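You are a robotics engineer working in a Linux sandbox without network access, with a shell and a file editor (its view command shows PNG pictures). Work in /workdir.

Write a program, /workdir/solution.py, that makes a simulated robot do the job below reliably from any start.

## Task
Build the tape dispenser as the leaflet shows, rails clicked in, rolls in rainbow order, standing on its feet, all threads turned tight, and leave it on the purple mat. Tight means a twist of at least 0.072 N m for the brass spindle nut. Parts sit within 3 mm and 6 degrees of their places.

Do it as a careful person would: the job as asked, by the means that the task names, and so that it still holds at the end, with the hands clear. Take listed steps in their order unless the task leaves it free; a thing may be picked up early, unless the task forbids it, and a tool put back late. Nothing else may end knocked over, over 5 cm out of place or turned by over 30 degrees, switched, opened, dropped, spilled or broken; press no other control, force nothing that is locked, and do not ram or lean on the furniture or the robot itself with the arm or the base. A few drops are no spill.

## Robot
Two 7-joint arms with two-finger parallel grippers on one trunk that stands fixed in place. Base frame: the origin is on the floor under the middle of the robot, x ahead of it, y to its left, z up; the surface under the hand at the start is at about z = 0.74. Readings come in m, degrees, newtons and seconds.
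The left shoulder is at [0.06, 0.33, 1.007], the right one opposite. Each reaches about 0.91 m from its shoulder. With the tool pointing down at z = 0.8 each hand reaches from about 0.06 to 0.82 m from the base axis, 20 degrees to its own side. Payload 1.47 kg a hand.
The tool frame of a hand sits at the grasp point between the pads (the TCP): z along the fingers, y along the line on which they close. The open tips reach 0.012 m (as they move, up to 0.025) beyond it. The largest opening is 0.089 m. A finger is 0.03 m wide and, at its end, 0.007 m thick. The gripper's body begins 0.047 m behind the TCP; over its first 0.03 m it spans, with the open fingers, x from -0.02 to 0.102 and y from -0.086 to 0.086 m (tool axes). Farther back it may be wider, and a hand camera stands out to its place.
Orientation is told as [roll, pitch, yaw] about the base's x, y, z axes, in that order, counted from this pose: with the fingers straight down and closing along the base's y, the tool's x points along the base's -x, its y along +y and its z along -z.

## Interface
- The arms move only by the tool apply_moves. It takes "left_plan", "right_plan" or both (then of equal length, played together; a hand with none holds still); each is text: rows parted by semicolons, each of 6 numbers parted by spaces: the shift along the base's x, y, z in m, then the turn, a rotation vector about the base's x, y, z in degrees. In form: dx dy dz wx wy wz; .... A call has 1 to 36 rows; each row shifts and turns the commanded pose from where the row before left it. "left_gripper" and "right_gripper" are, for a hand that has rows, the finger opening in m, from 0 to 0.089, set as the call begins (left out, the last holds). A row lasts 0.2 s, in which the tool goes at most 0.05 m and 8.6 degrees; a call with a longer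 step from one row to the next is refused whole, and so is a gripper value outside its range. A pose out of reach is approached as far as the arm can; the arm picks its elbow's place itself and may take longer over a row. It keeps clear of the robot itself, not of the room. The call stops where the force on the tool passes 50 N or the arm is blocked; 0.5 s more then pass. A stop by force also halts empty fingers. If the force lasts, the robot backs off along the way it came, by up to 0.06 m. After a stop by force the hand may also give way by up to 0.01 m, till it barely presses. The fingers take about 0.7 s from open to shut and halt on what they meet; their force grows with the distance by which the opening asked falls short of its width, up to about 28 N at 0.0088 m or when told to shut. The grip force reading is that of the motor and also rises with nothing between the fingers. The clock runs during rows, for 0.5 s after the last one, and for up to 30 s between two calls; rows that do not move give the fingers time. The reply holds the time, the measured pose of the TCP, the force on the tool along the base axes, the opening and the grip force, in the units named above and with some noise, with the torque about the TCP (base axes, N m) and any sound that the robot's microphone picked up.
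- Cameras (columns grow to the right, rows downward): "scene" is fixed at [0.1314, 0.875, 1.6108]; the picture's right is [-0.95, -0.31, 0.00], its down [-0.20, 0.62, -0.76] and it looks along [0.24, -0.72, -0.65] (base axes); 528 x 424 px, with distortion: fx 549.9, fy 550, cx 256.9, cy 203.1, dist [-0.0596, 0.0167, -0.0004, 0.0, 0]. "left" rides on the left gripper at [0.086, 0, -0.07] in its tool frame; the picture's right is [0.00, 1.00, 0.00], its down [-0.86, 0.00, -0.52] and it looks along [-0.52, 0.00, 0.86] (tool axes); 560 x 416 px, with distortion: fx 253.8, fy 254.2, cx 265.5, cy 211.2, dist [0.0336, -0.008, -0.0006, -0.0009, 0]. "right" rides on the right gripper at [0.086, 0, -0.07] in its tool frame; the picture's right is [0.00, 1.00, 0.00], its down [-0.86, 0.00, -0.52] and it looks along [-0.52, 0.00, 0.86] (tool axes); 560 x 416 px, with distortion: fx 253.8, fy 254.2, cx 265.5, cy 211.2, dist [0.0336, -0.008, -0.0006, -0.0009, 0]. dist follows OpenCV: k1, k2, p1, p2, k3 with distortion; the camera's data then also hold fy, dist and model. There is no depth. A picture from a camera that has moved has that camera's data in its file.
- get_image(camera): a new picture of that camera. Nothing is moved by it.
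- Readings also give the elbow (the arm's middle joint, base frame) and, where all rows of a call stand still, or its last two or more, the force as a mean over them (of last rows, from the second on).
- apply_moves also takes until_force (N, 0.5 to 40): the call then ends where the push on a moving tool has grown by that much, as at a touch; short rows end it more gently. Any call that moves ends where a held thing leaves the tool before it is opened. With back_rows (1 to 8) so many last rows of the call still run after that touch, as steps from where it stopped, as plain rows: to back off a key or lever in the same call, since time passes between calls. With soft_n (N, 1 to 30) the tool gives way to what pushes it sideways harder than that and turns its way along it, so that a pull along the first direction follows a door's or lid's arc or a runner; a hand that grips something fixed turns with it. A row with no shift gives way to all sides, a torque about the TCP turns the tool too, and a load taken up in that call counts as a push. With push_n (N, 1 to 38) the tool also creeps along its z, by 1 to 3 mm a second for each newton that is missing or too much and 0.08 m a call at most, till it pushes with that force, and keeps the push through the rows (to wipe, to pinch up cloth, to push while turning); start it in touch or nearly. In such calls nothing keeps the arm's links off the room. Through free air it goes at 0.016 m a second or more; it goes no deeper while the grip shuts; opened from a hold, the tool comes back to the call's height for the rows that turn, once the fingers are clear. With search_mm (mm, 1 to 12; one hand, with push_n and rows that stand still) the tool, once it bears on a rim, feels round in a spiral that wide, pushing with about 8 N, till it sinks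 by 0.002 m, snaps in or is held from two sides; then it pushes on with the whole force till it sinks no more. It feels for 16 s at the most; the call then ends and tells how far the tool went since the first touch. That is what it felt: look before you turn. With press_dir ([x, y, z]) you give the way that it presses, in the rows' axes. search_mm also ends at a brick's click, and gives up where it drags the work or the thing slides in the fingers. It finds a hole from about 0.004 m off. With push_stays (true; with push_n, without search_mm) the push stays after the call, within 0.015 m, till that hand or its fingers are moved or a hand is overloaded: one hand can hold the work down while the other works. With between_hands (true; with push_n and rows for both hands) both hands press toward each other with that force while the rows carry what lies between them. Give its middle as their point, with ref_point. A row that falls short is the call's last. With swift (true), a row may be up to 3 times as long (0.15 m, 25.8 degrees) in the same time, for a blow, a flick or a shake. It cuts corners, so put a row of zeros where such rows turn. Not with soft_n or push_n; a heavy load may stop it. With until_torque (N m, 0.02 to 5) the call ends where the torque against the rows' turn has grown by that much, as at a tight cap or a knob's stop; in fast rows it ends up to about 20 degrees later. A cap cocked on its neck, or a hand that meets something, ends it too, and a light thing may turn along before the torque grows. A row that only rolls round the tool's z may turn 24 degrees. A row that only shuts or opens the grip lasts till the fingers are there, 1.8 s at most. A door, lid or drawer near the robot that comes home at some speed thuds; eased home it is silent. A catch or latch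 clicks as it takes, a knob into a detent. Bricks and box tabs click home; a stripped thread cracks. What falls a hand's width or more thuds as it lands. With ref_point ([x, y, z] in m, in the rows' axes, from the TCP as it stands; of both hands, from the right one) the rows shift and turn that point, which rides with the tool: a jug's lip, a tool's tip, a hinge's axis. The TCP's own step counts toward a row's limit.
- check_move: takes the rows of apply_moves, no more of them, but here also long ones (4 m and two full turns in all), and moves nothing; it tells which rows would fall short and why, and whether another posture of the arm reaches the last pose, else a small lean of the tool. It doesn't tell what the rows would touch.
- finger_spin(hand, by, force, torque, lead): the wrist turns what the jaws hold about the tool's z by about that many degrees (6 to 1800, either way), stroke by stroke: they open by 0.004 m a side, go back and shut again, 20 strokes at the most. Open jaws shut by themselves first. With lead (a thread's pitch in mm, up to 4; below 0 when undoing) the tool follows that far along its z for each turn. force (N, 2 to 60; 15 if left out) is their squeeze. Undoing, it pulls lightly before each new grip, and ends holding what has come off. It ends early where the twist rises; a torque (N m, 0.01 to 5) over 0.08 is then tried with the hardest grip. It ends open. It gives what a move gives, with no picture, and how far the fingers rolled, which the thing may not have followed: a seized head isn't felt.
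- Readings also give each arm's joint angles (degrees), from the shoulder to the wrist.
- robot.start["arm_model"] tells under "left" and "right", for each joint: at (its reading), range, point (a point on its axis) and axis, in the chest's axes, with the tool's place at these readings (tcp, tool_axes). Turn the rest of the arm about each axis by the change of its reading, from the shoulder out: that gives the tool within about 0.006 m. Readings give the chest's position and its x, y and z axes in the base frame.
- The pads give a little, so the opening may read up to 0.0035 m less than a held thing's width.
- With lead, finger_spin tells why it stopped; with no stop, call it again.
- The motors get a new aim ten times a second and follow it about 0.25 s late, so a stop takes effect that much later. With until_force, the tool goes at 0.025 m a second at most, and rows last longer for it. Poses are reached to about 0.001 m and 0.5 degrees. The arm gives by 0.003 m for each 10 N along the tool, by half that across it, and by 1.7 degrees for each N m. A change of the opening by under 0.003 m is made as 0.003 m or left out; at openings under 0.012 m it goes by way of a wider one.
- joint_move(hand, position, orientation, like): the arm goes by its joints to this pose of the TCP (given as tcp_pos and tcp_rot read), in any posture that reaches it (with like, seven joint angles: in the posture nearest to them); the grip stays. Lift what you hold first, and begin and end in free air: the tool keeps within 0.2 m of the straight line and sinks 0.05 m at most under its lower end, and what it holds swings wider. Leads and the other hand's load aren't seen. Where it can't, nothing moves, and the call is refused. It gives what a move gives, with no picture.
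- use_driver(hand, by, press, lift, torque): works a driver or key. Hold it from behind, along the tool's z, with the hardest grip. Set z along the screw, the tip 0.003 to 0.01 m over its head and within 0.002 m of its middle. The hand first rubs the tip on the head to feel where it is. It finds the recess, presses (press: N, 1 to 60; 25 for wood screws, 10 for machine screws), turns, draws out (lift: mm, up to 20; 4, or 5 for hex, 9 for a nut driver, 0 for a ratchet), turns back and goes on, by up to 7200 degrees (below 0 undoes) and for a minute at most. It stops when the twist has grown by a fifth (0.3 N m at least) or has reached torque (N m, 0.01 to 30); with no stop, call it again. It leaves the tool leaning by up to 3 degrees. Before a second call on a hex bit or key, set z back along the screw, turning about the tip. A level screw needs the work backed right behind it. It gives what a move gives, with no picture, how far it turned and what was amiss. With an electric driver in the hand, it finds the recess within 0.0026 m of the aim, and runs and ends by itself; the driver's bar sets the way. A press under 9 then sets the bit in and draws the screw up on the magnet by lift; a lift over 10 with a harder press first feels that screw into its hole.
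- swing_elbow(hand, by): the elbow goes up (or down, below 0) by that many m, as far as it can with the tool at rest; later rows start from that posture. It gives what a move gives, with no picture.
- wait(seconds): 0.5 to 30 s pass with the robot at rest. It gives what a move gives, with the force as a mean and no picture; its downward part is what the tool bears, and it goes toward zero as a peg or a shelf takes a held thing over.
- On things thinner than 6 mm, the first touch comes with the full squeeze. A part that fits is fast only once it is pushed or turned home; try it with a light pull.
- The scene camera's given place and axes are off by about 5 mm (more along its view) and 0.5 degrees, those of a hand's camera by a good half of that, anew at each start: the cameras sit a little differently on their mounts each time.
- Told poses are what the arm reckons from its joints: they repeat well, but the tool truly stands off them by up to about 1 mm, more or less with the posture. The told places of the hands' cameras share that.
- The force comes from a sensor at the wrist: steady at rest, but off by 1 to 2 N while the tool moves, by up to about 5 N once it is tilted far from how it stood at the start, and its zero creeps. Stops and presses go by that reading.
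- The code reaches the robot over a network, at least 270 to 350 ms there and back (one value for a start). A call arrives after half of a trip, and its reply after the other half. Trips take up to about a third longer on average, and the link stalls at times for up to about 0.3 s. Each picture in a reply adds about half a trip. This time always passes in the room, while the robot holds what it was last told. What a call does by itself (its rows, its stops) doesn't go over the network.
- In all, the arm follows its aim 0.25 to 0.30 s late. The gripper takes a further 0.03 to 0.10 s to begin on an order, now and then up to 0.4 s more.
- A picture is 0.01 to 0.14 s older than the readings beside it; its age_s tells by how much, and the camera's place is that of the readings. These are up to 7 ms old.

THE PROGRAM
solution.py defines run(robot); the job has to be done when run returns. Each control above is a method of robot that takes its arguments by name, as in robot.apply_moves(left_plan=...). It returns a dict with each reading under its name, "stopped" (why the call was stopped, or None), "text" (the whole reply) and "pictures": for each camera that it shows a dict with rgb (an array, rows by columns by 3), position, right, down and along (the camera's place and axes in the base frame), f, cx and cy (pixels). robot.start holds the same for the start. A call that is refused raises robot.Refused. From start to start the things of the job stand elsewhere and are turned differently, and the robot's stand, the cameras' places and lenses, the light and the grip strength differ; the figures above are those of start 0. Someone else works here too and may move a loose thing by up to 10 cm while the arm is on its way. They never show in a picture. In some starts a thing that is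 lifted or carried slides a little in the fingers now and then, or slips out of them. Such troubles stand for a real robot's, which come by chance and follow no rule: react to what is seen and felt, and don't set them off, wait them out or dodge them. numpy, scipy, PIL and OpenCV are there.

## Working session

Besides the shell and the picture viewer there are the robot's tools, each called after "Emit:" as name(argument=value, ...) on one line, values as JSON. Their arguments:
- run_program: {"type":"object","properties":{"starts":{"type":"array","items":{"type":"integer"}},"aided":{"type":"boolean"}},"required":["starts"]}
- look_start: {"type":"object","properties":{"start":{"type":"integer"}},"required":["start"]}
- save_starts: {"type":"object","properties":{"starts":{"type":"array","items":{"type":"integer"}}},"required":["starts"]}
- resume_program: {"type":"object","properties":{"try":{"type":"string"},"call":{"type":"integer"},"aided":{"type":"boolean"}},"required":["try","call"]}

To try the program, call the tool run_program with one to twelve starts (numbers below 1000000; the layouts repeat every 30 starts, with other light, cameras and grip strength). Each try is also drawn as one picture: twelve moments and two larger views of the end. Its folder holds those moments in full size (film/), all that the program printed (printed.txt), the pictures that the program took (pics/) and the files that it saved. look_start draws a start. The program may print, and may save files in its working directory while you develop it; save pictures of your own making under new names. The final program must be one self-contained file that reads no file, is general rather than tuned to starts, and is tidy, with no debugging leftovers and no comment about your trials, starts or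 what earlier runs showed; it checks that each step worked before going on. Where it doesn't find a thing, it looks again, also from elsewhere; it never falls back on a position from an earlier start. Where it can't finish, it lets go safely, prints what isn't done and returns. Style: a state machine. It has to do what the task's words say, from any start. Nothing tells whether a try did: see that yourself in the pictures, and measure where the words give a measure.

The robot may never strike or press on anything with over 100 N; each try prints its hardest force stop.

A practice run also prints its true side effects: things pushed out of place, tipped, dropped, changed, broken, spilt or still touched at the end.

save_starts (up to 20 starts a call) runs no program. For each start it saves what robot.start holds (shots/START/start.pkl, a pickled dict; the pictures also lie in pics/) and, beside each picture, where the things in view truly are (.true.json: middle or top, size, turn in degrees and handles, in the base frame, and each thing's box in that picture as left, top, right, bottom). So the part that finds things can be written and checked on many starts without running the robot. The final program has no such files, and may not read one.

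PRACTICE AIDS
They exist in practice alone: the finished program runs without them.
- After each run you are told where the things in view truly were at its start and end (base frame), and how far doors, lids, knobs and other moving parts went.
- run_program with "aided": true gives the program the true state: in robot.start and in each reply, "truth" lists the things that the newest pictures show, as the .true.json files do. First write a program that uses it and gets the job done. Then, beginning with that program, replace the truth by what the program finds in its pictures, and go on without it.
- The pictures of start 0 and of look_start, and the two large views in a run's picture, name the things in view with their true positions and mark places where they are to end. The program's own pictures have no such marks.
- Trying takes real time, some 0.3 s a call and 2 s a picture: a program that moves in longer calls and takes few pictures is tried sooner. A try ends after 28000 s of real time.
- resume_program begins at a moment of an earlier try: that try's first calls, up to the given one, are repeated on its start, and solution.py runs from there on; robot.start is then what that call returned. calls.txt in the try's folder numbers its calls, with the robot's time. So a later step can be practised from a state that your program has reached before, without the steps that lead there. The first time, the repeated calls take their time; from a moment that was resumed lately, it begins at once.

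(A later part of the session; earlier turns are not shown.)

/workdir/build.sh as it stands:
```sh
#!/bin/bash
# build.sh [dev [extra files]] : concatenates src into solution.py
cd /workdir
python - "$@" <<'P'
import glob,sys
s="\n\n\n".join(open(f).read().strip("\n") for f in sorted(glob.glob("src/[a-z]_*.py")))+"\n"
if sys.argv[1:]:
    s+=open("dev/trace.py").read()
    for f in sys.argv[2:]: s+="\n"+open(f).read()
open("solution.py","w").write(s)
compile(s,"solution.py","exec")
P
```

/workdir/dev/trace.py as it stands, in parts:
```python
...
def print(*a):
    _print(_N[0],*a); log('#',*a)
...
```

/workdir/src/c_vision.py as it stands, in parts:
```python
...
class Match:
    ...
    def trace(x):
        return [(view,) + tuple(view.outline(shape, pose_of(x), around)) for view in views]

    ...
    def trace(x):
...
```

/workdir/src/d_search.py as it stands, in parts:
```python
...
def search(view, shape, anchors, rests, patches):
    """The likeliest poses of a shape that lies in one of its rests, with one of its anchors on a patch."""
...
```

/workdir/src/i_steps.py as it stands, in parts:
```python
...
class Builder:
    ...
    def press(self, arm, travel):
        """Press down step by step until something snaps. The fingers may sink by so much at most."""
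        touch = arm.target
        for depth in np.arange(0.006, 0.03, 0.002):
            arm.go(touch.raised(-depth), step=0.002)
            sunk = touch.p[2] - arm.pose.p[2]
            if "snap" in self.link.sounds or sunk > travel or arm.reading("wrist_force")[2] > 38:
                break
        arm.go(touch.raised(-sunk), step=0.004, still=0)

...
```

Emit:
run_program(starts=[74,75,76,77,78,79,80,81])

```text
start 74: the program ran to its end; ended at 700 s after 324 calls; force stops 0; side effects: none; picture: runs/038_start74/film.png
truly, at the start (base frame, m): purple mat top [0.518, -0.091, 0.752], turned -88.0 degrees; dispenser frame middle [0.563, -0.093, 0.822], turned -88.0 degrees; red washi roll middle [0.518, 0.044, 0.759], turned 92.0 degrees; orange washi roll middle [0.599, 0.187, 0.759], turned 92.0 degrees; yellow washi roll middle [0.514, 0.184, 0.759], turned 92.0 degrees; green washi roll middle [0.603, 0.047, 0.759], turned 92.0 degrees; teal washi roll middle [0.601, 0.117, 0.759], turned 92.0 degrees; blue washi roll middle [0.511, 0.254, 0.759], turned 92.0 degrees; purple washi roll middle [0.596, 0.257, 0.759], turned 92.0 degrees; end plate middle [0.519, -0.274, 0.758], turned -88.0 degrees; tape rail middle [0.64, -0.309, 0.819], turned 92.0 degrees; tape rail middle [0.642, -0.365, 0.819], turned 92.0 degrees; brass spindle nut middle [0.533, -0.391, 0.759], turned 92.0 degrees; black washi roll middle [0.516, 0.114, 0.759], turned 92.0 degrees; purple project board middle [0.518, -0.091, 0.764], turned -88.0 degrees
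truly, at the end (base frame, m): purple mat top [0.518, -0.091, 0.752], turned -88.0 degrees; dispenser frame middle [0.457, -0.093, 0.779], turned 17.0 degrees; red washi roll middle [0.478, -0.046, 0.781], turned 156.0 degrees; orange washi roll middle [0.471, -0.06, 0.781], turned 166.0 degrees; yellow washi roll middle [0.465, -0.074, 0.781], turned 158.0 degrees; green washi roll middle [0.459, -0.087, 0.781], turned -25.0 degrees; teal washi roll middle [0.453, -0.101, 0.781], turned 159.0 degrees; blue washi roll middle [0.447, -0.115, 0.781], turned -25.0 degrees; purple washi roll middle [0.44, -0.128, 0.781], turned -25.0 degrees; end plate middle [0.434, -0.143, 0.779], turned 87.0 degrees; tape rail middle [0.488, -0.103, 0.767], turned 156.0 degrees; tape rail middle [0.428, -0.076, 0.767], turned 156.0 degrees; brass spindle nut middle [0.428, -0.155, 0.782], turned 156.0 degrees; letter b peg middle [0.628, -0.663, 0.764], turned -180.0 degrees
60 The first rail is on.
94 The second rail is on.
112 The red roll is on.
136 The orange roll is on.
153 The yellow roll is on.
169 The green roll is on.
185 The teal roll is on.
202 The blue roll is on.
219 The purple roll is on.
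236 The end plate is on.
314 The nut is on.
324 Done: the dispenser stands on its feet on the mat.

start 75: the program ran to its end; ended at 651 s after 275 calls; force stops 0; side effects: none; picture: runs/038_start75/film.png
truly, at the start (base frame, m): purple mat top [0.527, -0.24, 0.752], turned -90.0 degrees; dispenser frame middle [0.572, -0.243, 0.822], turned -90.0 degrees; red washi roll middle [0.533, -0.105, 0.759], turned 90.0 degrees; orange washi roll middle [0.618, 0.035, 0.759], turned 90.0 degrees; yellow washi roll middle [0.533, 0.035, 0.759], turned 90.0 degrees; green washi roll middle [0.618, -0.105, 0.759], turned 90.0 degrees; teal washi roll middle [0.618, -0.035, 0.759], turned 90.0 degrees; blue washi roll middle [0.533, 0.105, 0.759], turned 90.0 degrees; purple washi roll middle [0.618, 0.105, 0.759], turned 90.0 degrees; end plate middle [0.521, -0.423, 0.758], turned -90.0 degrees; tape rail middle [0.641, -0.462, 0.819], turned 90.0 degrees; tape rail middle [0.641, -0.518, 0.819], turned 90.0 degrees; brass spindle nut middle [0.531, -0.54, 0.759], turned 90.0 degrees; black washi roll middle [0.533, -0.035, 0.759], turned 90.0 degrees; purple project board middle [0.527, -0.24, 0.764], turned -90.0 degrees; dispenser leaflet middle [0.845, -0.163, 0.873], turned -93.0 degrees
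truly, at the end (base frame, m): purple mat top [0.527, -0.24, 0.752], turned -90.0 degrees; dispenser frame middle [0.427, -0.001, 0.779], turned 44.0 degrees; red washi roll middle [0.434, 0.049, 0.781], turned 174.0 degrees; orange washi roll middle [0.432, 0.035, 0.781], turned 175.0 degrees; yellow washi roll middle [0.43, 0.02, 0.781], turned -158.0 degrees; green washi roll middle [0.428, 0.005, 0.781], turned 174.0 degrees; teal washi roll middle [0.426, -0.01, 0.781], turned 174.0 degrees; blue washi roll middle [0.425, -0.025, 0.781], turned -8.0 degrees; purple washi roll middle [0.423, -0.04, 0.78], turned -8.0 degrees; end plate middle [0.421, -0.056, 0.779], turned 91.0 degrees; tape rail middle [0.461, -0.002, 0.767], turned 173.0 degrees; tape rail middle [0.395, 0.006, 0.767], turned 173.0 degrees; brass spindle nut middle [0.419, -0.069, 0.781], turned -7.0 degrees; purple project board middle [0.527, -0.24, 0.764], turned -90.0 degrees
41 The first rail is on.
56 The second rail is on.
73 The red roll is on.
89 The orange roll is on.
105 The yellow roll is on.
121 The green roll is on.
138 The teal roll is on.
159 The blue roll is on.
175 The purple roll is on.
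194 The end plate is on.
265 The nut is on.
275 Done: the dispenser stands on its feet on the mat.

start 76: the program ran to its end; ended at 635 s after 274 calls; force stops 0; side effects: none; picture: runs/038_start76/film.png
truly, at the start (base frame, m): purple mat top [0.475, -0.135, 0.752], turned -89.0 degrees; dispenser frame middle [0.52, -0.137, 0.822], turned -89.0 degrees; red washi roll middle [0.479, 0.001, 0.759], turned 91.0 degrees; orange washi roll middle [0.562, 0.142, 0.759], turned 91.0 degrees; yellow washi roll middle [0.477, 0.141, 0.759], turned 91.0 degrees; green washi roll middle [0.564, 0.002, 0.759], turned 91.0 degrees; teal washi roll middle [0.563, 0.072, 0.759], turned 91.0 degrees; blue washi roll middle [0.476, 0.21, 0.759], turned 91.0 degrees; purple washi roll middle [0.561, 0.212, 0.759], turned 91.0 degrees; end plate middle [0.473, -0.318, 0.758], turned -89.0 degrees; tape rail middle [0.593, -0.355, 0.819], turned 91.0 degrees; tape rail middle [0.594, -0.411, 0.819], turned 91.0 degrees; brass spindle nut middle [0.484, -0.434, 0.759], turned 91.0 degrees; purple project board middle [0.475, -0.135, 0.764], turned -89.0 degrees; black washi roll middle [0.478, 0.071, 0.759], turned 91.0 degrees
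truly, at the end (base frame, m): purple mat top [0.475, -0.135, 0.752], turned -89.0 degrees; dispenser frame middle [0.408, -0.134, 0.779], turned 32.0 degrees; red washi roll middle [0.435, -0.09, 0.781], turned 149.0 degrees; orange washi roll middle [0.427, -0.103, 0.781], turned 150.0 degrees; yellow washi roll middle [0.419, -0.116, 0.781], turned 153.0 degrees; green washi roll middle [0.411, -0.129, 0.781], turned 150.0 degrees; teal washi roll middle [0.403, -0.141, 0.78], turned 154.0 degrees; blue washi roll middle [0.395, -0.154, 0.78], turned 178.0 degrees; purple washi roll middle [0.387, -0.167, 0.78], turned -33.0 degrees; end plate middle [0.379, -0.181, 0.779], turned 66.0 degrees; tape rail middle [0.438, -0.148, 0.767], turned 148.0 degrees; tape rail middle [0.382, -0.113, 0.767], turned 148.0 degrees; brass spindle nut middle [0.372, -0.192, 0.781], turned 148.0 degrees; purple project board middle [0.475, -0.135, 0.764], turned -89.0 degrees
42 The first rail is on.
57 The second rail is on.
75 The red roll is on.
97 The orange roll is on.
113 The yellow roll is on.
130 The green roll is on.
146 The teal roll is on.
162 The blue roll is on.
179 The purple roll is on.
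197 The end plate is on.
264 The nut is on.
274 Done: the dispenser stands on its feet on the mat.

start 77: the program ran to its end; ended at 710 s after 307 calls; force stops 0; side effects: none; picture: runs/038_start77/film.png
truly, at the start (base frame, m): purple mat top [0.453, -0.149, 0.752], turned -90.0 degrees; dispenser frame middle [0.498, -0.152, 0.822], turned -90.0 degrees; red washi roll middle [0.459, -0.014, 0.759], turned 90.0 degrees; orange washi roll middle [0.545, 0.126, 0.759], turned 90.0 degrees; yellow washi roll middle [0.46, 0.126, 0.759], turned 90.0 degrees; green washi roll middle [0.544, -0.014, 0.759], turned 90.0 degrees; teal washi roll middle [0.545, 0.056, 0.759], turned 90.0 degrees; blue washi roll middle [0.461, 0.196, 0.759], turned 90.0 degrees; purple washi roll middle [0.546, 0.196, 0.759], turned 90.0 degrees; end plate middle [0.447, -0.332, 0.758], turned -90.0 degrees; tape rail middle [0.567, -0.371, 0.819], turned 90.0 degrees; tape rail middle [0.566, -0.427, 0.819], turned 90.0 degrees; brass spindle nut middle [0.456, -0.449, 0.759], turned 90.0 degrees; black washi roll middle [0.46, 0.056, 0.759], turned 90.0 degrees; purple project board middle [0.453, -0.149, 0.764], turned -90.0 degrees; dispenser leaflet middle [0.813, -0.026, 0.873], turned -103.0 degrees
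truly, at the end (base frame, m): dispenser frame middle [0.38, -0.152, 0.779], turned 98.0 degrees; red washi roll middle [0.409, -0.11, 0.781], turned 146.0 degrees; orange washi roll middle [0.4, -0.122, 0.781], turned 149.0 degrees; yellow washi roll middle [0.392, -0.135, 0.781], turned 162.0 degrees; green washi roll middle [0.383, -0.147, 0.781], turned 147.0 degrees; teal washi roll middle [0.375, -0.16, 0.781], turned 147.0 degrees; blue washi roll middle [0.366, -0.172, 0.78], turned 152.0 degrees; purple washi roll middle [0.358, -0.184, 0.78], turned 174.0 degrees; end plate middle [0.349, -0.198, 0.779], turned 54.0 degrees; tape rail middle [0.409, -0.168, 0.767], turned 146.0 degrees; tape rail middle [0.355, -0.131, 0.767], turned 146.0 degrees; brass spindle nut middle [0.342, -0.208, 0.781], turned 146.0 degrees; letter b peg middle [0.578, -0.663, 0.764], turned -180.0 degrees; letter e peg middle [0.62, -0.642, 0.764], turned 0.0 degrees; purple project board middle [0.453, -0.149, 0.764], turned -90.0 degrees; letter o peg middle [0.578, -0.705, 0.764], turned -90.0 degrees
58 The first rail is on.
73 The second rail is on.
90 The red roll is on.
112 The orange roll is on.
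129 The yellow roll is on.
145 The green roll is on.
163 The teal roll is on.
179 The blue roll is on.
196 The purple roll is on.
217 The end plate is on.
242 Setback: the nut has not caught the thread.
296 The nut is on.
307 Done: the dispenser stands on its feet on the mat.

start 78: the program ran to its end; ended at 679 s after 289 calls; force stops 0; side effects: none; picture: runs/038_start78/film.png
truly, at the start (base frame, m): purple mat top [0.544, -0.186, 0.752], turned -93.0 degrees; dispenser frame middle [0.589, -0.192, 0.822], turned -93.0 degrees; red washi roll middle [0.557, -0.052, 0.759], turned 87.0 degrees; orange washi roll middle [0.65, 0.083, 0.759], turned 87.0 degrees; yellow washi roll middle [0.565, 0.088, 0.759], turned 87.0 degrees; green washi roll middle [0.642, -0.057, 0.759], turned 87.0 degrees; teal washi roll middle [0.646, 0.013, 0.759], turned 87.0 degrees; blue washi roll middle [0.569, 0.158, 0.759], turned 87.0 degrees; purple washi roll middle [0.654, 0.153, 0.759], turned 87.0 degrees; end plate middle [0.528, -0.369, 0.758], turned -93.0 degrees; tape rail middle [0.646, -0.415, 0.819], turned 87.0 degrees; tape rail middle [0.643, -0.471, 0.819], turned 87.0 degrees; brass spindle nut middle [0.532, -0.486, 0.759], turned 87.0 degrees; black washi roll middle [0.561, 0.018, 0.759], turned 87.0 degrees; purple project board middle [0.544, -0.186, 0.764], turned -93.0 degrees
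truly, at the end (base frame, m): purple mat top [0.544, -0.186, 0.752], turned -93.0 degrees; dispenser frame middle [0.447, -0.142, 0.779], turned 119.0 degrees; red washi roll middle [0.458, -0.092, 0.781], turned 168.0 degrees; orange washi roll middle [0.455, -0.107, 0.781], turned -14.0 degrees; yellow washi roll middle [0.452, -0.121, 0.781], turned -14.0 degrees; green washi roll middle [0.448, -0.136, 0.781], turned 168.0 degrees; teal washi roll middle [0.445, -0.15, 0.781], turned 168.0 degrees; blue washi roll middle [0.442, -0.165, 0.781], turned -14.0 degrees; purple washi roll middle [0.438, -0.18, 0.781], turned -14.0 degrees; end plate middle [0.435, -0.195, 0.779], turned 75.0 degrees; tape rail middle [0.48, -0.146, 0.767], turned 167.0 degrees; tape rail middle [0.415, -0.131, 0.767], turned 167.0 degrees; brass spindle nut middle [0.432, -0.208, 0.782], turned 167.0 degrees; purple project board middle [0.544, -0.186, 0.764], turned -93.0 degrees
53 The first rail is on.
69 The second rail is on.
85 The red roll is on.
107 The orange roll is on.
123 The yellow roll is on.
142 The green roll is on.
160 The teal roll is on.
178 The blue roll is on.
194 The purple roll is on.
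211 The end plate is on.
277 The nut is on.
289 Done: the dispenser stands on its feet on the mat.

start 79: the program ran to its end; ended at 711 s after 287 calls; force stops 0; side effects: none; picture: runs/038_start79/film.png
truly, at the start (base frame, m): purple mat top [0.456, -0.183, 0.752], turned -86.0 degrees; dispenser frame middle [0.501, -0.183, 0.822], turned -86.0 degrees; red washi roll middle [0.452, -0.048, 0.759], turned 94.0 degrees; orange washi roll middle [0.528, 0.098, 0.759], turned 94.0 degrees; yellow washi roll middle [0.444, 0.092, 0.759], turned 94.0 degrees; green washi roll middle [0.537, -0.042, 0.759], turned 94.0 degrees; teal washi roll middle [0.533, 0.028, 0.759], turned 94.0 degrees; blue washi roll middle [0.439, 0.162, 0.759], turned 94.0 degrees; purple washi roll middle [0.524, 0.167, 0.759], turned 94.0 degrees; end plate middle [0.462, -0.366, 0.758], turned -86.0 degrees; tape rail middle [0.584, -0.397, 0.819], turned 94.0 degrees; tape rail middle [0.588, -0.453, 0.819], turned 94.0 degrees; brass spindle nut middle [0.479, -0.482, 0.759], turned 94.0 degrees; black washi roll middle [0.448, 0.022, 0.759], turned 94.0 degrees; purple project board middle [0.456, -0.183, 0.764], turned -86.0 degrees
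truly, at the end (base frame, m): purple mat top [0.456, -0.183, 0.752], turned -86.0 degrees; dispenser frame middle [0.364, -0.173, 0.779], turned 65.0 degrees; red washi roll middle [0.385, -0.126, 0.781], turned 157.0 degrees; orange washi roll middle [0.378, -0.14, 0.781], turned 165.0 degrees; yellow washi roll middle [0.372, -0.154, 0.781], turned -73.0 degrees; green washi roll middle [0.366, -0.168, 0.781], turned 157.0 degrees; teal washi roll middle [0.36, -0.181, 0.78], turned 157.0 degrees; blue washi roll middle [0.354, -0.195, 0.78], turned 158.0 degrees; purple washi roll middle [0.348, -0.209, 0.78], turned -25.0 degrees; end plate middle [0.341, -0.223, 0.779], turned 75.0 degrees; tape rail middle [0.395, -0.183, 0.767], turned 156.0 degrees; tape rail middle [0.335, -0.156, 0.767], turned 156.0 degrees; brass spindle nut middle [0.336, -0.235, 0.781], turned 156.0 degrees; purple project board middle [0.456, -0.183, 0.764], turned -86.0 degrees; letter b peg middle [0.578, -0.713, 0.764], turned -180.0 degrees; letter e peg middle [0.62, -0.692, 0.764], turned 0.0 degrees
40 The first rail is on.
55 The second rail is on.
72 The red roll is on.
93 The orange roll is on.
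110 The yellow roll is on.
129 The green roll is on.
145 The teal roll is on.
161 The blue roll is on.
180 The purple roll is on.
198 The end plate is on.
222 Setback: the nut has not caught the thread.
275 The nut is on.
287 Done: the dispenser stands on its feet on the mat.

start 80: the program ran to its end; ended at 675 s after 289 calls; force stops 0; side effects: none; picture: runs/038_start80/film.png
truly, at the start (base frame, m): purple mat top [0.431, -0.058, 0.752], turned -88.0 degrees; dispenser frame middle [0.476, -0.06, 0.822], turned -88.0 degrees; red washi roll middle [0.432, 0.077, 0.759], turned 92.0 degrees; orange washi roll middle [0.513, 0.22, 0.759], turned 92.0 degrees; yellow washi roll middle [0.428, 0.217, 0.759], turned 92.0 degrees; green washi roll middle [0.517, 0.08, 0.759], turned 92.0 degrees; teal washi roll middle [0.515, 0.15, 0.759], turned 92.0 degrees; blue washi roll middle [0.426, 0.287, 0.759], turned 92.0 degrees; purple washi roll middle [0.511, 0.29, 0.759], turned 92.0 degrees; end plate middle [0.431, -0.241, 0.758], turned -88.0 degrees; tape rail middle [0.553, -0.276, 0.819], turned 92.0 degrees; tape rail middle [0.554, -0.332, 0.819], turned 92.0 degrees; brass spindle nut middle [0.445, -0.358, 0.759], turned 92.0 degrees; black washi roll middle [0.43, 0.147, 0.759], turned 92.0 degrees; purple project board middle [0.431, -0.058, 0.764], turned -88.0 degrees
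truly, at the end (base frame, m): purple mat top [0.431, -0.058, 0.752], turned -88.0 degrees; dispenser frame middle [0.476, -0.057, 0.779], turned 89.0 degrees; red washi roll middle [0.477, -0.006, 0.781], turned -1.0 degrees; orange washi roll middle [0.476, -0.021, 0.781], turned -1.0 degrees; yellow washi roll middle [0.476, -0.036, 0.781], turned -180.0 degrees; green washi roll middle [0.476, -0.051, 0.781], turned -1.0 degrees; teal washi roll middle [0.476, -0.066, 0.781], turned -1.0 degrees; blue washi roll middle [0.476, -0.081, 0.78], turned -1.0 degrees; purple washi roll middle [0.476, -0.096, 0.781], turned 0.0 degrees; end plate middle [0.476, -0.112, 0.779], turned 99.0 degrees; tape rail middle [0.509, -0.054, 0.767], turned -180.0 degrees; tape rail middle [0.443, -0.053, 0.767], turned 180.0 degrees; brass spindle nut middle [0.476, -0.125, 0.782], turned -13.0 degrees; letter b peg middle [0.578, -0.613, 0.764], turned -180.0 degrees; letter o peg middle [0.578, -0.655, 0.764], turned -90.0 degrees; letter e peg middle [0.62, -0.592, 0.764], turned 0.0 degrees
28 The first rail is on.
44 The second rail is on.
61 The red roll is on.
84 The orange roll is on.
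93 Setback: the yellow roll slipped out of the fingers.
111 The yellow roll is on.
127 The green roll is on.
143 The teal roll is on.
160 The blue roll is on.
177 The purple roll is on.
187 Setback: the end plate slipped out of the fingers.
207 The end plate is on.
278 The nut is on.
289 Done: the dispenser stands on its feet on the mat.

start 81: the program ran to its end; ended at 684 s after 304 calls; force stops 0; side effects: none; picture: runs/038_start81/film.png
truly, at the start (base frame, m): purple mat top [0.506, -0.139, 0.752], turned -90.0 degrees; dispenser frame middle [0.551, -0.142, 0.822], turned -90.0 degrees; red washi roll middle [0.511, -0.004, 0.759], turned 90.0 degrees; orange washi roll middle [0.595, 0.136, 0.759], turned 90.0 degrees; yellow washi roll middle [0.51, 0.136, 0.759], turned 90.0 degrees; green washi roll middle [0.596, -0.004, 0.759], turned 90.0 degrees; teal washi roll middle [0.595, 0.066, 0.759], turned 90.0 degrees; blue washi roll middle [0.51, 0.206, 0.759], turned 90.0 degrees; purple washi roll middle [0.595, 0.206, 0.759], turned 90.0 degrees; end plate middle [0.502, -0.322, 0.758], turned -90.0 degrees; tape rail middle [0.622, -0.361, 0.819], turned 90.0 degrees; tape rail middle [0.622, -0.417, 0.819], turned 90.0 degrees; brass spindle nut middle [0.512, -0.439, 0.759], turned 90.0 degrees; black washi roll middle [0.51, 0.066, 0.759], turned 90.0 degrees; purple project board middle [0.506, -0.139, 0.764], turned -90.0 degrees
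truly, at the end (base frame, m): purple mat top [0.506, -0.139, 0.752], turned -90.0 degrees; dispenser frame middle [0.412, -0.12, 0.779], turned 109.0 degrees; red washi roll middle [0.427, -0.071, 0.781], turned 164.0 degrees; orange washi roll middle [0.423, -0.086, 0.781], turned -18.0 degrees; yellow washi roll middle [0.418, -0.1, 0.781], turned -18.0 degrees; green washi roll middle [0.414, -0.114, 0.781], turned -69.0 degrees; teal washi roll middle [0.41, -0.129, 0.781], turned -18.0 degrees; blue washi roll middle [0.405, -0.143, 0.781], turned -19.0 degrees; purple washi roll middle [0.401, -0.158, 0.78], turned -18.0 degrees; end plate middle [0.396, -0.173, 0.779], turned 71.0 degrees; tape rail middle [0.445, -0.127, 0.767], turned 163.0 degrees; tape rail middle [0.382, -0.107, 0.767], turned 163.0 degrees; brass spindle nut middle [0.392, -0.185, 0.781], turned 163.0 degrees; purple project board middle [0.506, -0.139, 0.764], turned -90.0 degrees
42 The first rail is on.
63 The second rail is on.
83 The red roll is on.
106 The orange roll is on.
122 The yellow roll is on.
140 The green roll is on.
157 The teal roll is on.
174 The blue roll is on.
191 The purple roll is on.
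211 The end plate is on.
240 Setback: the nut has not caught the thread.
294 The nut is on.
304 Done: the dispenser stands on its feet on the mat.
```

```bash
cd /workdir && dev/sum.sh 038 | grep -v "settle frame True 0.7\|black roll" | cut -c1-170; python - <<'E'
import glob,re
for d in sorted(glob.glob('/workdir/runs/03[348]*')):
    T=open(d+'/trace.txt').read()
    for seg in T.split('\n== '):
        if seg.startswith('FIT') and 'gauge nut' in seg:
            o=[]
            for l in seg.split('\n'):
                m=re.match(r"\d+ t\d+ apply r (\d+) (\{.*?\}) \[(.*?)\] \[(.*?)\] F \[(.*?)\]",l)
                if m and ('force' in m.group(2) or int(m.group(1))>25 and o): o.append('%s z%s F%s'%(m.group(2)[-2],m.group(3).split(', ')[2],m.group(5).replace(' ','')))
            print(d[-2:],'MISS' if 'not caught' in seg else '    ',re.search(r'gauge nut.*?(\[.*)',seg).group(1)[:36],'|',' | '.join(o))
E
```

```text
## 038_start74
  204 settle purple roll True 0.75 raw 0.75 moved [0.2 0.1 0. ]
  states 41 dithers [0, 0, 0, 0, 0, 0, 0, 0, 0, 1, 2] # Done: the dispenser stands on its feet on the mat.  323 t685 cpu 26
## 038_start75
  states 41 dithers [0, 0, 0, 0, 0, 0, 0, 0, 0, 1, 2] # Done: the dispenser stands on its feet on the mat.  274 t644 cpu 19
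## 038_start76
  123 gauge green roll 0.86 0.96 0.96 0.95 0.61 0.41 161 [-0.4 -0.   0.3] [ 0.  -1.8  0. ]
  states 41 dithers [0, 0, 0, 0, 0, 0, 0, 0, 0, 1, 2] # Done: the dispenser stands on its feet on the mat.  273 t623 cpu 23
## 038_start77
  207 gauge end plate 0.75 1.00 1.00 1.00 0.99 0.58 107 [-0.4  0.1  3.9] [-0.1 -1.2 -0.4]
  242 # Setback: the nut has not caught the thread.
  states 43 dithers [0, 0, 0, 0, 0, 0, 0, 0, 0, 2, 1, 2] # Done: the dispenser stands on its feet on the mat.  306 t699 cpu 25
## 038_start78
  states 41 dithers [1, 0, 0, 0, 0, 0, 0, 1, 0, 0, 2] # Done: the dispenser stands on its feet on the mat.  288 t670 cpu 20
## 038_start79
  222 # Setback: the nut has not caught the thread.
  states 43 dithers [0, 0, 0, 0, 0, 0, 0, 0, 0, 1, 1, 2] # Done: the dispenser stands on its feet on the mat.  286 t702 cpu 23
## 038_start80
  93 heard: thud']
  93 # Setback: the yellow roll slipped out of the fingers.
  164 settle purple roll True 0.74 raw 0.74 moved [ 0.2 -0.6  0. ]
  187 heard: thud']
  187 # Setback: the end plate slipped out of the fingers.
  states 47 dithers [0, 0, 0, 0, 0, 0, 0, 0, 0, 0, 0, 0, 2] # Done: the dispenser stands on its feet on the mat.  288 t660 cpu 41
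## 038_start81
  176 settle purple roll True 0.75 raw 0.75 moved [-0.3  0.2  0. ]
  240 # Setback: the nut has not caught the thread.
  states 43 dithers [0, 0, 1, 0, 0, 0, 0, 0, 0, 2, 3, 2] # Done: the dispenser stands on its feet on the mat.  303 t674 cpu 24
60      [-0.3 -0.  -0.2] [ 0. -0.  0.]  | 3 z0.9174 F-0.9,-0.2,0.6 | { z0.9172 F-0.4,0.6,-3.2 | 4 z0.9183 F-0.5,-0.1,-2.3
61      [-0.2 -0.1 -0.2] [ 0.  -0.1 -0. ]  | 3 z0.9192 F-0.3,-0.3,0.5 | { z0.9187 F-0.7,-0.1,-2.7 | 4 z0.9198 F-0.6,0.0,-1.6
62 MISS [-0.4 -0.  -0.4] [ 0.  -0.1 -0. ]  | 3 z0.9221 F-0.6,-0.1,-3.4 | { z0.924 F-1.0,1.9,1.8 | 4 z0.9295 F-0.6,-0.4,-0.5
62      [-0.  -0.   0.9] [-0.   2.6  0. ]  | 3 z0.9219 F-0.9,-0.7,0.1 | { z0.9214 F-2.7,1.5,-1.8 | 4 z0.9226 F-2.4,0.5,-1.8
63      [-0.1 -0.1 -0.2] [ 0.  -0.1  0. ]  | 3 z0.9209 F-0.5,-0.5,1.1 | { z0.9204 F3.4,-1.7,-2.6 | 4 z0.9214 F0.8,-0.7,-0.8
64      [-0.2 -0.  -0. ] [ 0. -0.  0.]  | 3 z0.9224 F0.0,-0.2,0.5 | { z0.9219 F-2.0,0.6,-2.3 | 4 z0.9232 F-1.2,0.2,-2.0
65      [-0.1 -0.1 -0.2] [ 0.  -0.1 -0. ]  | 3 z0.9224 F0.3,0.4,0.2 | { z0.9221 F-0.6,1.8,-0.8 | 4 z0.9221 F0.3,1.4,-2.2
66      [-0.3  0.  -0.1] [ 0.  -0.1  0. ]  | 3 z0.9205 F-1.0,0.6,0.0 | { z0.92 F0.4,1.7,-3.5 | 4 z0.9217 F-0.4,0.8,-2.3
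67      [ 0.1 -0.  -0.2] [-0.  -0.2  0. ]  | 3 z0.9226 F0.0,-0.5,0.5 | { z0.922 F-0.5,0.8,-2.9 | 4 z0.9228 F-0.1,0.1,-2.2
68      [-0.1 -0.  -0.1] [-0.  -0.1  0. ]  | 3 z0.9218 F0.0,-0.4,0.7 | { z0.9212 F-1.1,-0.7,-2.6 | 4 z0.9225 F-1.0,-0.4,-2.1
69      [-0.2 -0.  -0.1] [ 0.  -0.1 -0. ]  | 3 z0.9222 F-1.3,0.1,0.6 | { z0.9214 F-1.7,1.2,-2.7 | 4 z0.9235 F-1.4,0.7,-2.2
70      [-0.   0.  -0.2] [ 0.  -0.2  0. ]  | 3 z0.9223 F-0.2,-1.1,0.0 | { z0.9215 F-0.9,0.1,-3.6 | 4 z0.923 F-1.1,0.1,-2.7
71      [-0.1 -0.  -0.2] [ 0.  -0.1  0. ]  | 3 z0.9205 F0.4,-0.7,-0.4 | { z0.9201 F3.3,-1.1,-3.5 | 4 z0.9215 F1.1,-0.6,-2.0
72      [-0.2 -0.  -0.1] [ 0.  -0.1 -0. ]  | 3 z0.9214 F0.1,-0.3,0.4 | { z0.9208 F0.2,1.6,-3.1 | 4 z0.9224 F0.2,0.6,-2.6
73      [-0.   0.  -0.2] [ 0.  -0.1 -0. ]  | 3 z0.921 F-0.3,0.0,0.7 | { z0.9205 F-0.7,2.9,-2.9 | 4 z0.922 F-0.4,1.4,-2.4
74      [ 0.1 -0.   0.2] [-0.  -0.1  0. ]  | 3 z0.9219 F-0.3,-0.6,0.4 | { z0.9216 F-1.3,1.1,-2.9 | 4 z0.9228 F-0.8,0.8,-2.2
75      [-0.1 -0.  -0. ] [ 0. -0. -0.]  | 3 z0.9204 F-0.2,-0.9,-0.6 | { z0.9188 F1.8,-3.1,0.5 | 4 z0.9189 F1.0,-2.1,-1.0
76      [-0.1 -0.1 -0.1] [-0.  -0.1 -0. ]  | 3 z0.9181 F-1.1,0.2,0.2 | { z0.9173 F0.0,-0.6,-3.0 | 4 z0.9187 F-0.6,-0.3,-1.9
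77 MISS [-0.2 -0.  -0.1] [-0.  -0.1 -0. ]  | 3 z0.9227 F0.4,-0.2,-0.4 | { z0.9233 F0.0,0.8,0.0 | 4 z0.9289 F0.5,0.2,-0.4
77      [-0.1 -0.1  0.3] [-0.   0.2  0. ]  | 3 z0.921 F0.3,-0.2,0.7 | { z0.9202 F0.4,1.4,-3.6 | 4 z0.9219 F0.1,0.7,-2.1
78      [-0.4 -0.  -0.2] [-0. -0.  0.]  | 3 z0.9217 F-0.9,-0.5,0.7 | { z0.9211 F-0.5,0.6,-2.9 | 4 z0.9224 F-0.7,-0.3,-1.8
79 MISS [-0.2 -0.  -0.2] [ 0.  -0.1 -0. ]  | 3 z0.9218 F-1.2,0.7,-0.9 | { z0.9228 F-0.6,0.8,-0.2 | 4 z0.9293 F-0.7,0.9,-0.3
79      [ 0.1 -0.1  0. ] [ 0.  -0.1 -0. ]  | 3 z0.9214 F-0.5,0.6,0.3 | { z0.9209 F1.7,-0.1,-2.9 | 4 z0.9225 F0.4,0.7,-1.4
80      [-0.  -0.   0.1] [ 0. -0. -0.]  | 3 z0.9223 F-1.0,-0.2,0.4 | { z0.922 F0.7,1.3,-2.9 | 4 z0.9233 F-0.4,0.5,-1.9
81 MISS [ 0.  -0.1 -0. ] [ 0.  -0.1 -0. ]  | 3 z0.9232 F-0.7,-0.5,-0.3 | 3 z0.9239 F-0.5,0.1,0.1 | 3 z0.9224 F-0.5,-0.8,-0.5 | { z0.9231 F-0.2,-0.2,-0.2 | 4 z0.9291 F-0.1,-0.3,-0.6
81      [-0.6 -0.  -0.8] [ 0.  -0.1 -0. ]  | 3 z0.9209 F-0.3,0.1,0.1 | { z0.9204 F2.5,-0.4,-2.4 | 4 z0.9209 F0.6,0.3,-2.5
```

```bash
cd /workdir && sed 's/ q \[[^]]*\]//' runs/038_start74/trace.txt | awk '/^3[0-9] /{p=1} p{print substr($0,1,175)} /^62 /{exit}' | sed 's/apply//' | head -50
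```

```text
30 t66  r 4 {'right_gripper': 0.0} [0.6403, -0.3086, 0.8662] [-0.1, 0.0, 104.7] F [0.2, 0.1, 0.6] T [-0.01, 0.04, 0.01] w 0.0116 27.4  
31 t67  r 2 {} [0.6401, -0.3089, 0.8761] [-0.1, 0.0, 104.7] F [-0.2, 0.2, -0.1] T [-0.03, -0.02, 0.01] w 0.0116 27.9  
== FIT after call 31 t67 cpu 3
32 t71  r 15 {} [0.4824, -0.1171, 0.8893] [-0.1, 0.1, 126.4] F [0.0, 0.2, -0.1] T [-0.04, -0.01, 0.01] w 0.0116 27.7  
33 LOOK right first rail 
   gauge first rail 0.98 0.97 0.97 0.50 0.85 0.91 94 [ 0.1 -0.1  0.3] [-0.1 -0.2  0. ] 
   settle frame True 0.96 raw 0.96 moved [-0.3  0.1  0. ] 
34 t73  r 2 {} [0.4827, -0.1174, 0.882] [-0.1, 0.2, 126.4] F [-0.1, 0.2, 0.2] T [-0.03, -0.01, 0.0] w 0.0116 27.8  
35 t74  r 2 {} [0.4829, -0.1174, 0.8768] [-0.1, 0.1, 126.4] F [-0.2, 0.2, 0.2] T [-0.02, -0.02, 0.01] w 0.0116 27.9  
36 t76  r 2 {} [0.4829, -0.1174, 0.8769] [-0.1, 0.1, 126.4] F [0.0, 0.3, 0.0] T [-0.03, -0.01, 0.0] w 0.0116 27.8  
37 t77  r 2 {} [0.4825, -0.1183, 0.8767] [-0.1, 0.1, 126.4] F [0.3, 0.0, -0.2] T [-0.01, 0.05, 0.0] w 0.0116 27.8  
38 t79  r 8 {'until_force': 8} [0.4823, -0.1179, 0.8675] [-0.1, 0.2, 126.4] F [-0.9, -0.4, 4.4] T [-0.06, 0.07, 0.0] w 0.0116 27.9  
39 t81  r 4 {} [0.4831, -0.1171, 0.8672] [-0.1, 0.3, 126.4] F [-2.9, -1.5, 14.5] T [-0.19, 0.25, 0.01] w 0.0116 27.6  
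40 t82  r 2 {} [0.4838, -0.1168, 0.8673] [0.0, 0.2, 126.4] F [-3.6, -2.0, 18.4] T [-0.16, 0.34, 0.0] w 0.0116 27.8  
41 t84  r 2 {} [0.4845, -0.1166, 0.867] [-0.1, 0.2, 126.4] F [-4.2, -2.0, 21.5] T [-0.21, 0.41, -0.01] w 0.012 27.9  
42 t85  r 2 {} [0.4849, -0.1166, 0.8663] [-0.2, 0.4, 126.4] F [-3.7, -2.7, 23.4] T [-0.23, 0.39, 0.0] w 0.0116 28.4  
43 t86  r 2 {} [0.4856, -0.1169, 0.8644] [-0.2, 0.5, 126.4] F [-4.1, -2.8, 23.9] T [-0.27, 0.39, 0.0] w 0.0116 28.3  
44 t87  r 2 {} [0.4858, -0.1164, 0.8629] [-0.3, 0.6, 126.4] F [-3.6, -3.1, 24.7] T [-0.32, 0.39, 0.0] w 0.0116 28.2  
45 t88  r 2 {} [0.4858, -0.1164, 0.8614] [-0.3, 0.6, 126.4] F [-3.8, -3.0, 25.1] T [-0.34, 0.39, 0.01] w 0.0116 28.1  
46 t90  r 4 {} [0.4825, -0.1176, 0.8617] [-0.4, 0.3, 126.4] F [1.4, 0.1, 2.6] T [-0.01, -0.13, 0.0] w 0.0116 28.3  
47 t92  r 4 {'right_gripper': 0.0196} [0.482, -0.1184, 0.861] [-0.4, 0.3, 126.4] F [0.1, 0.0, 0.3] T [0.01, 0.01, 0.0] w 0.0196 0.0  
48 t93  r 3 {} [0.4818, -0.1179, 0.9008] [-0.4, 0.3, 126.4] F [0.2, 0.1, 0.1] T [-0.01, 0.03, 0.0] w 0.0196 0.1  
49 t95  r 4 {'right_gripper': 0.0} [0.4819, -0.118, 0.8997] [-0.4, 0.3, 126.4] F [0.2, 0.0, 0.1] T [0.0, 0.02, 0.0] w 0.0076 28.2  
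50 t97  r 4 {} [0.4835, -0.1173, 0.8995] [-0.7, 0.3, 126.4] F [-0.2, 0.3, 7.7] T [0.01, 0.04, 0.0] w 0.0076 28.2  
51 t98  r 2 {} [0.4843, -0.117, 0.8993] [-0.6, 0.3, 126.4] F [-0.3, 0.0, 11.0] T [-0.02, 0.01, 0.0] w 0.0076 27.7  
52 t100  r 2 {} [0.4849, -0.1166, 0.899] [-0.8, 0.4, 126.4] F [-0.1, 0.0, 13.4] T [-0.1, 0.01, -0.01] w 0.0076 27.9  
53 t101  r 2 {} [0.4855, -0.116, 0.8991] [-0.9, 0.4, 126.4] F [-0.4, -0.3, 16.4] T [0.0, 0.0, 0.0] w 0.0076 28.2  
54 t102  r 2 {} [0.4859, -0.116, 0.8989] [-1.1, 0.4, 126.4] F [-0.2, 0.2, 19.2] T [-0.04, 0.0, 0.0] w 0.008 28.5  
55 t103  r 2 {} [0.4864, -0.1158, 0.8976] [-1.1, 0.5, 126.4] F [-0.2, -0.1, 19.9] T [-0.04, 0.04, 0.0] w 0.008 28.0  
56 t104  r 2 {} [0.4869, -0.1153, 0.897] [-1.2, 0.5, 126.4] F [-0.3, -0.3, 21.6] T [-0.06, 0.05, 0.0] w 0.008 28.3  
57 t106  r 2 {} [0.4881, -0.1153, 0.8968] [-1.3, 0.6, 126.4] F [-0.3, -0.2, 24.4] T [-0.09, 0.09, 0.0] w 0.008 28.0  
58 t107  r 2 {} [0.4868, -0.1161, 0.8959] [-1.1, 0.6, 126.4] F [-3.0, -1.8, 26.6] T [-0.12, 0.08, 0.0] w 0.008 28.2  ['heard: snap']
59 t109  r 5 {} [0.4825, -0.1182, 0.8961] [-0.4, 0.1, 126.4] F [1.1, 0.3, 2.9] T [0.08, -0.14, -0.01] w 0.0076 27.8  
60 t111  r 4 {'right_gripper': 0.02} [0.4819, -0.118, 0.8949] [-0.4, 0.1, 126.4] F [-0.3, 0.2, 0.3] T [-0.02, -0.04, 0.0] w 0.0196 0.0  
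# The first rail is on.
== FETCH after call 60 t111 cpu 4
61 t117  r 29 {'right_gripper': 0.028999999999999998} [0.6401, -0.3653, 0.9341] [0.0, 0.3, -30.2] F [-0.1, 0.2, 0.2] T [-0.02, -0.02, 0.0] w 0.0288 0.0  
62 LOOK right None 
```

```bash
cd /workdir && python - <<'E'
import glob,re
for d in sorted(glob.glob('/workdir/runs/03[348]*')+glob.glob('/workdir/runs/022*')):
    L=open(d+'/trace.txt').read().split('\n'); o=[]
    for i,l in enumerate(L):
        if 'heard: snap' in l:
            f=lambda l:(re.search(r'F \[(.*?)\]',l) or [0,'0, 0, 0'])[1].split(', ')[2]
            w=re.search(r' w ([\d.]+)',l)[1]
            o.append('%s/%s%s'%(f(L[i-1]),f(l),'(shoulder)' if float(w)<0.01 else ''))
    print(d[-2:],*o,end=' ;  ')
E
```

```text
11 20.9/23.5 12.2/14.3 ;  14 12.9/15.8 24.1/31.8(shoulder) ;  20 17.8/20.3 22.5/20.4 ;  29 14.0/15.4 18.7/18.9 ;  t3 17.3/19.1 6.4/15.1 ;  t8 19.1/20.8 15.8/18.4 ;  60 16.0/18.5 4.3/15.6 ;  61 6.5/15.5 19.3/23.5 ;  62 17.8/20.4 22.5/18.9 ;  63 23.8/24.4 22.8/40.9(shoulder) ;  64 4.5/13.1 15.5/19.6 ;  65 15.0/17.0 4.6/16.0 ;  66 20.9/22.3 22.6/21.5 ;  67 23.4/22.7 7.0/16.8 ;  68 19.4/21.6 17.8/20.2 ;  69 18.4/20.6 15.4/16.9 ;  70 7.3/17.4 5.3/17.7 ;  71 16.6/18.9 17.4/17.9 ;  72 23.2/26.2(shoulder) 20.3/20.7 ;  73 21.9/23.9 3.9/14.3 ;  74 24.4/26.6(shoulder) 24.5/28.9(shoulder) ;  75 19.8/21.4 5.9/15.9 ;  76 22.4/22.9 5.2/15.6 ;  77 24.5/27.9(shoulder) 6.5/18.0 ;  78 24.5/23.4 14.9/18.6 ;  79 4.0/15.3 5.1/14.8 ;  80 6.1/15.3 18.7/21.5 ;  81 17.7/20.4 23.8/21.2 ;  
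```

```bash
cd /workdir && sed 's/ q \[[^]]*\]//' runs/033_start63/trace.txt | awk '/^5[3-9] /{p=1} p{print substr($0,1,165)} /^78 /{exit}' | sed 's/apply//' | head -40
```

```text
53 LOOK right second rail 
   gauge second rail 0.98 0.98 0.90 0.57 0.84 0.80 98 [ 0.  -0.  -0.2] [ 0.1 -0.1  0. ] 
   settle frame True 0.96 raw 0.96 moved [-0.5  0.2  0. ] 
54 t113  r 2 {} [0.3831, -0.1253, 0.8815] [0.1, -0.2, 5.5] F [-0.2, -0.6, 0.1] T [0.09, -0.03, -0.01] w 0.0121 28.1  
55 t114  r 2 {} [0.3824, -0.1246, 0.8764] [0.1, -0.1, 5.5] F [0.6, 0.3, 0.4] T [-0.03, 0.07, -0.01] w 0.0121 28.0  
56 t116  r 2 {} [0.3822, -0.1258, 0.8764] [0.1, -0.2, 5.5] F [0.1, 0.1, 0.3] T [-0.02, 0.01, 0.0] w 0.0121 27.8  
57 t118  r 8 {'until_force': 8} [0.3833, -0.125, 0.8678] [0.0, -0.1, 5.5] F [-1.7, -1.3, 7.1] T [-0.06, 0.1, 0.01] w 0.0121 28.2  
58 t120  r 4 {} [0.3856, -0.1246, 0.8675] [0.1, -0.6, 5.6] F [-0.8, -2.2, 15.5] T [0.0, 0.13, 0.0] w 0.0121 28.1  
59 t121  r 2 {} [0.3865, -0.1243, 0.8671] [0.1, -0.7, 5.6] F [-0.4, -1.6, 19.5] T [-0.14, 0.15, 0.0] w 0.0121 27.8  
60 t122  r 2 {} [0.3872, -0.1238, 0.8668] [0.1, -0.9, 5.5] F [0.0, -1.9, 21.6] T [-0.14, 0.09, 0.0] w 0.0121 27.8  
61 t123  r 2 {} [0.3887, -0.1235, 0.8655] [0.1, -1.3, 5.5] F [0.9, -2.1, 23.3] T [-0.16, -0.05, -0.01] w 0.0121 27.9  
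62 t125  r 2 {} [0.3885, -0.1233, 0.8643] [0.0, -1.3, 5.5] F [0.7, -2.5, 23.9] T [-0.21, -0.08, -0.01] w 0.0121 27.6  
63 t126  r 2 {} [0.3884, -0.1231, 0.862] [0.0, -1.3, 5.5] F [0.7, -2.6, 24.1] T [-0.22, -0.07, 0.01] w 0.0121 28.1  
64 t127  r 2 {} [0.3889, -0.1235, 0.8601] [0.1, -1.4, 5.5] F [1.4, -1.9, 23.5] T [-0.15, -0.07, 0.01] w 0.0121 27.9  
65 t129  r 4 {} [0.3839, -0.1253, 0.861] [0.2, -0.5, 5.5] F [1.5, 0.5, 2.6] T [0.04, -0.19, 0.0] w 0.0121 27.9  
66 t131  r 4 {'right_gripper': 0.0201} [0.3824, -0.1258, 0.8599] [0.4, -0.1, 5.5] F [0.2, -0.3, 0.1] T [0.07, 0.0, -0.01] w 0.0204 0.0  
67 t132  r 3 {} [0.3827, -0.1255, 0.9011] [0.5, -0.1, 5.5] F [0.0, -0.2, 0.3] T [0.04, -0.01, 0.0] w 0.0204 0.1  
68 t134  r 4 {'right_gripper': 0.0} [0.3826, -0.1257, 0.9006] [0.4, -0.1, 5.5] F [-0.1, -0.1, 0.1] T [0.03, -0.01, -0.01] w 0.008 28.2  
69 t136  r 4 {} [0.3852, -0.124, 0.9004] [0.5, -0.5, 5.5] F [-0.3, -0.7, 10.0] T [0.01, 0.01, -0.01] w 0.008 28.3  
70 t137  r 2 {} [0.3855, -0.1242, 0.9003] [0.6, -0.7, 5.5] F [-0.2, -0.5, 13.2] T [0.02, -0.02, -0.01] w 0.008 27.7  
71 t138  r 2 {} [0.3867, -0.1233, 0.9002] [0.6, -0.9, 5.5] F [0.2, -0.3, 16.3] T [0.01, -0.03, -0.01] w 0.008 27.7  
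72 t139  r 2 {} [0.3872, -0.1235, 0.8999] [0.7, -1.0, 5.5] F [0.4, -0.5, 17.8] T [0.06, 0.01, 0.0] w 0.008 28.0  
73 t141  r 2 {} [0.3881, -0.1233, 0.8987] [0.7, -1.1, 5.5] F [0.6, 0.0, 19.6] T [0.01, -0.04, 0.0] w 0.008 27.9  
74 t142  r 2 {} [0.388, -0.1236, 0.8971] [0.7, -1.2, 5.5] F [1.0, -0.4, 21.0] T [0.0, 0.0, -0.01] w 0.0077 27.7  
75 t143  r 2 {} [0.3889, -0.1224, 0.8971] [0.6, -1.2, 5.5] F [1.1, -0.1, 22.8] T [-0.07, 0.02, 0.0] w 0.008 27.9  
76 t144  r 2 {} [0.389, -0.1225, 0.8961] [0.7, -1.4, 5.5] F [-8.2, -2.5, 40.9] T [-0.04, 0.21, -0.01] w 0.008 28.0  ['heard: snap']
77 t146  r 4 {} [0.3832, -0.1252, 0.8961] [0.4, -0.1, 5.7] F [-0.5, 0.9, 2.7] T [0.05, -0.06, 0.02] w 0.0077 27.7  
78 t148  r 4 {'right_gripper': 0.02} [0.3828, -0.1256, 0.8959] [0.4, -0.1, 5.7] F [0.0, -0.1, 0.3] T [0.03, -0.02, 0.0] w 0.0196 0.1  
```

```bash
cd /workdir && sed -i 's/np.arange(0.006, 0.03, 0.002)/np.arange(0.006, 0.037, 0.002)/' src/i_steps.py && grep -n "0.037" src/i_steps.py && ./build.sh dev
```

```text
254:        for depth in np.arange(0.006, 0.037, 0.002):
```

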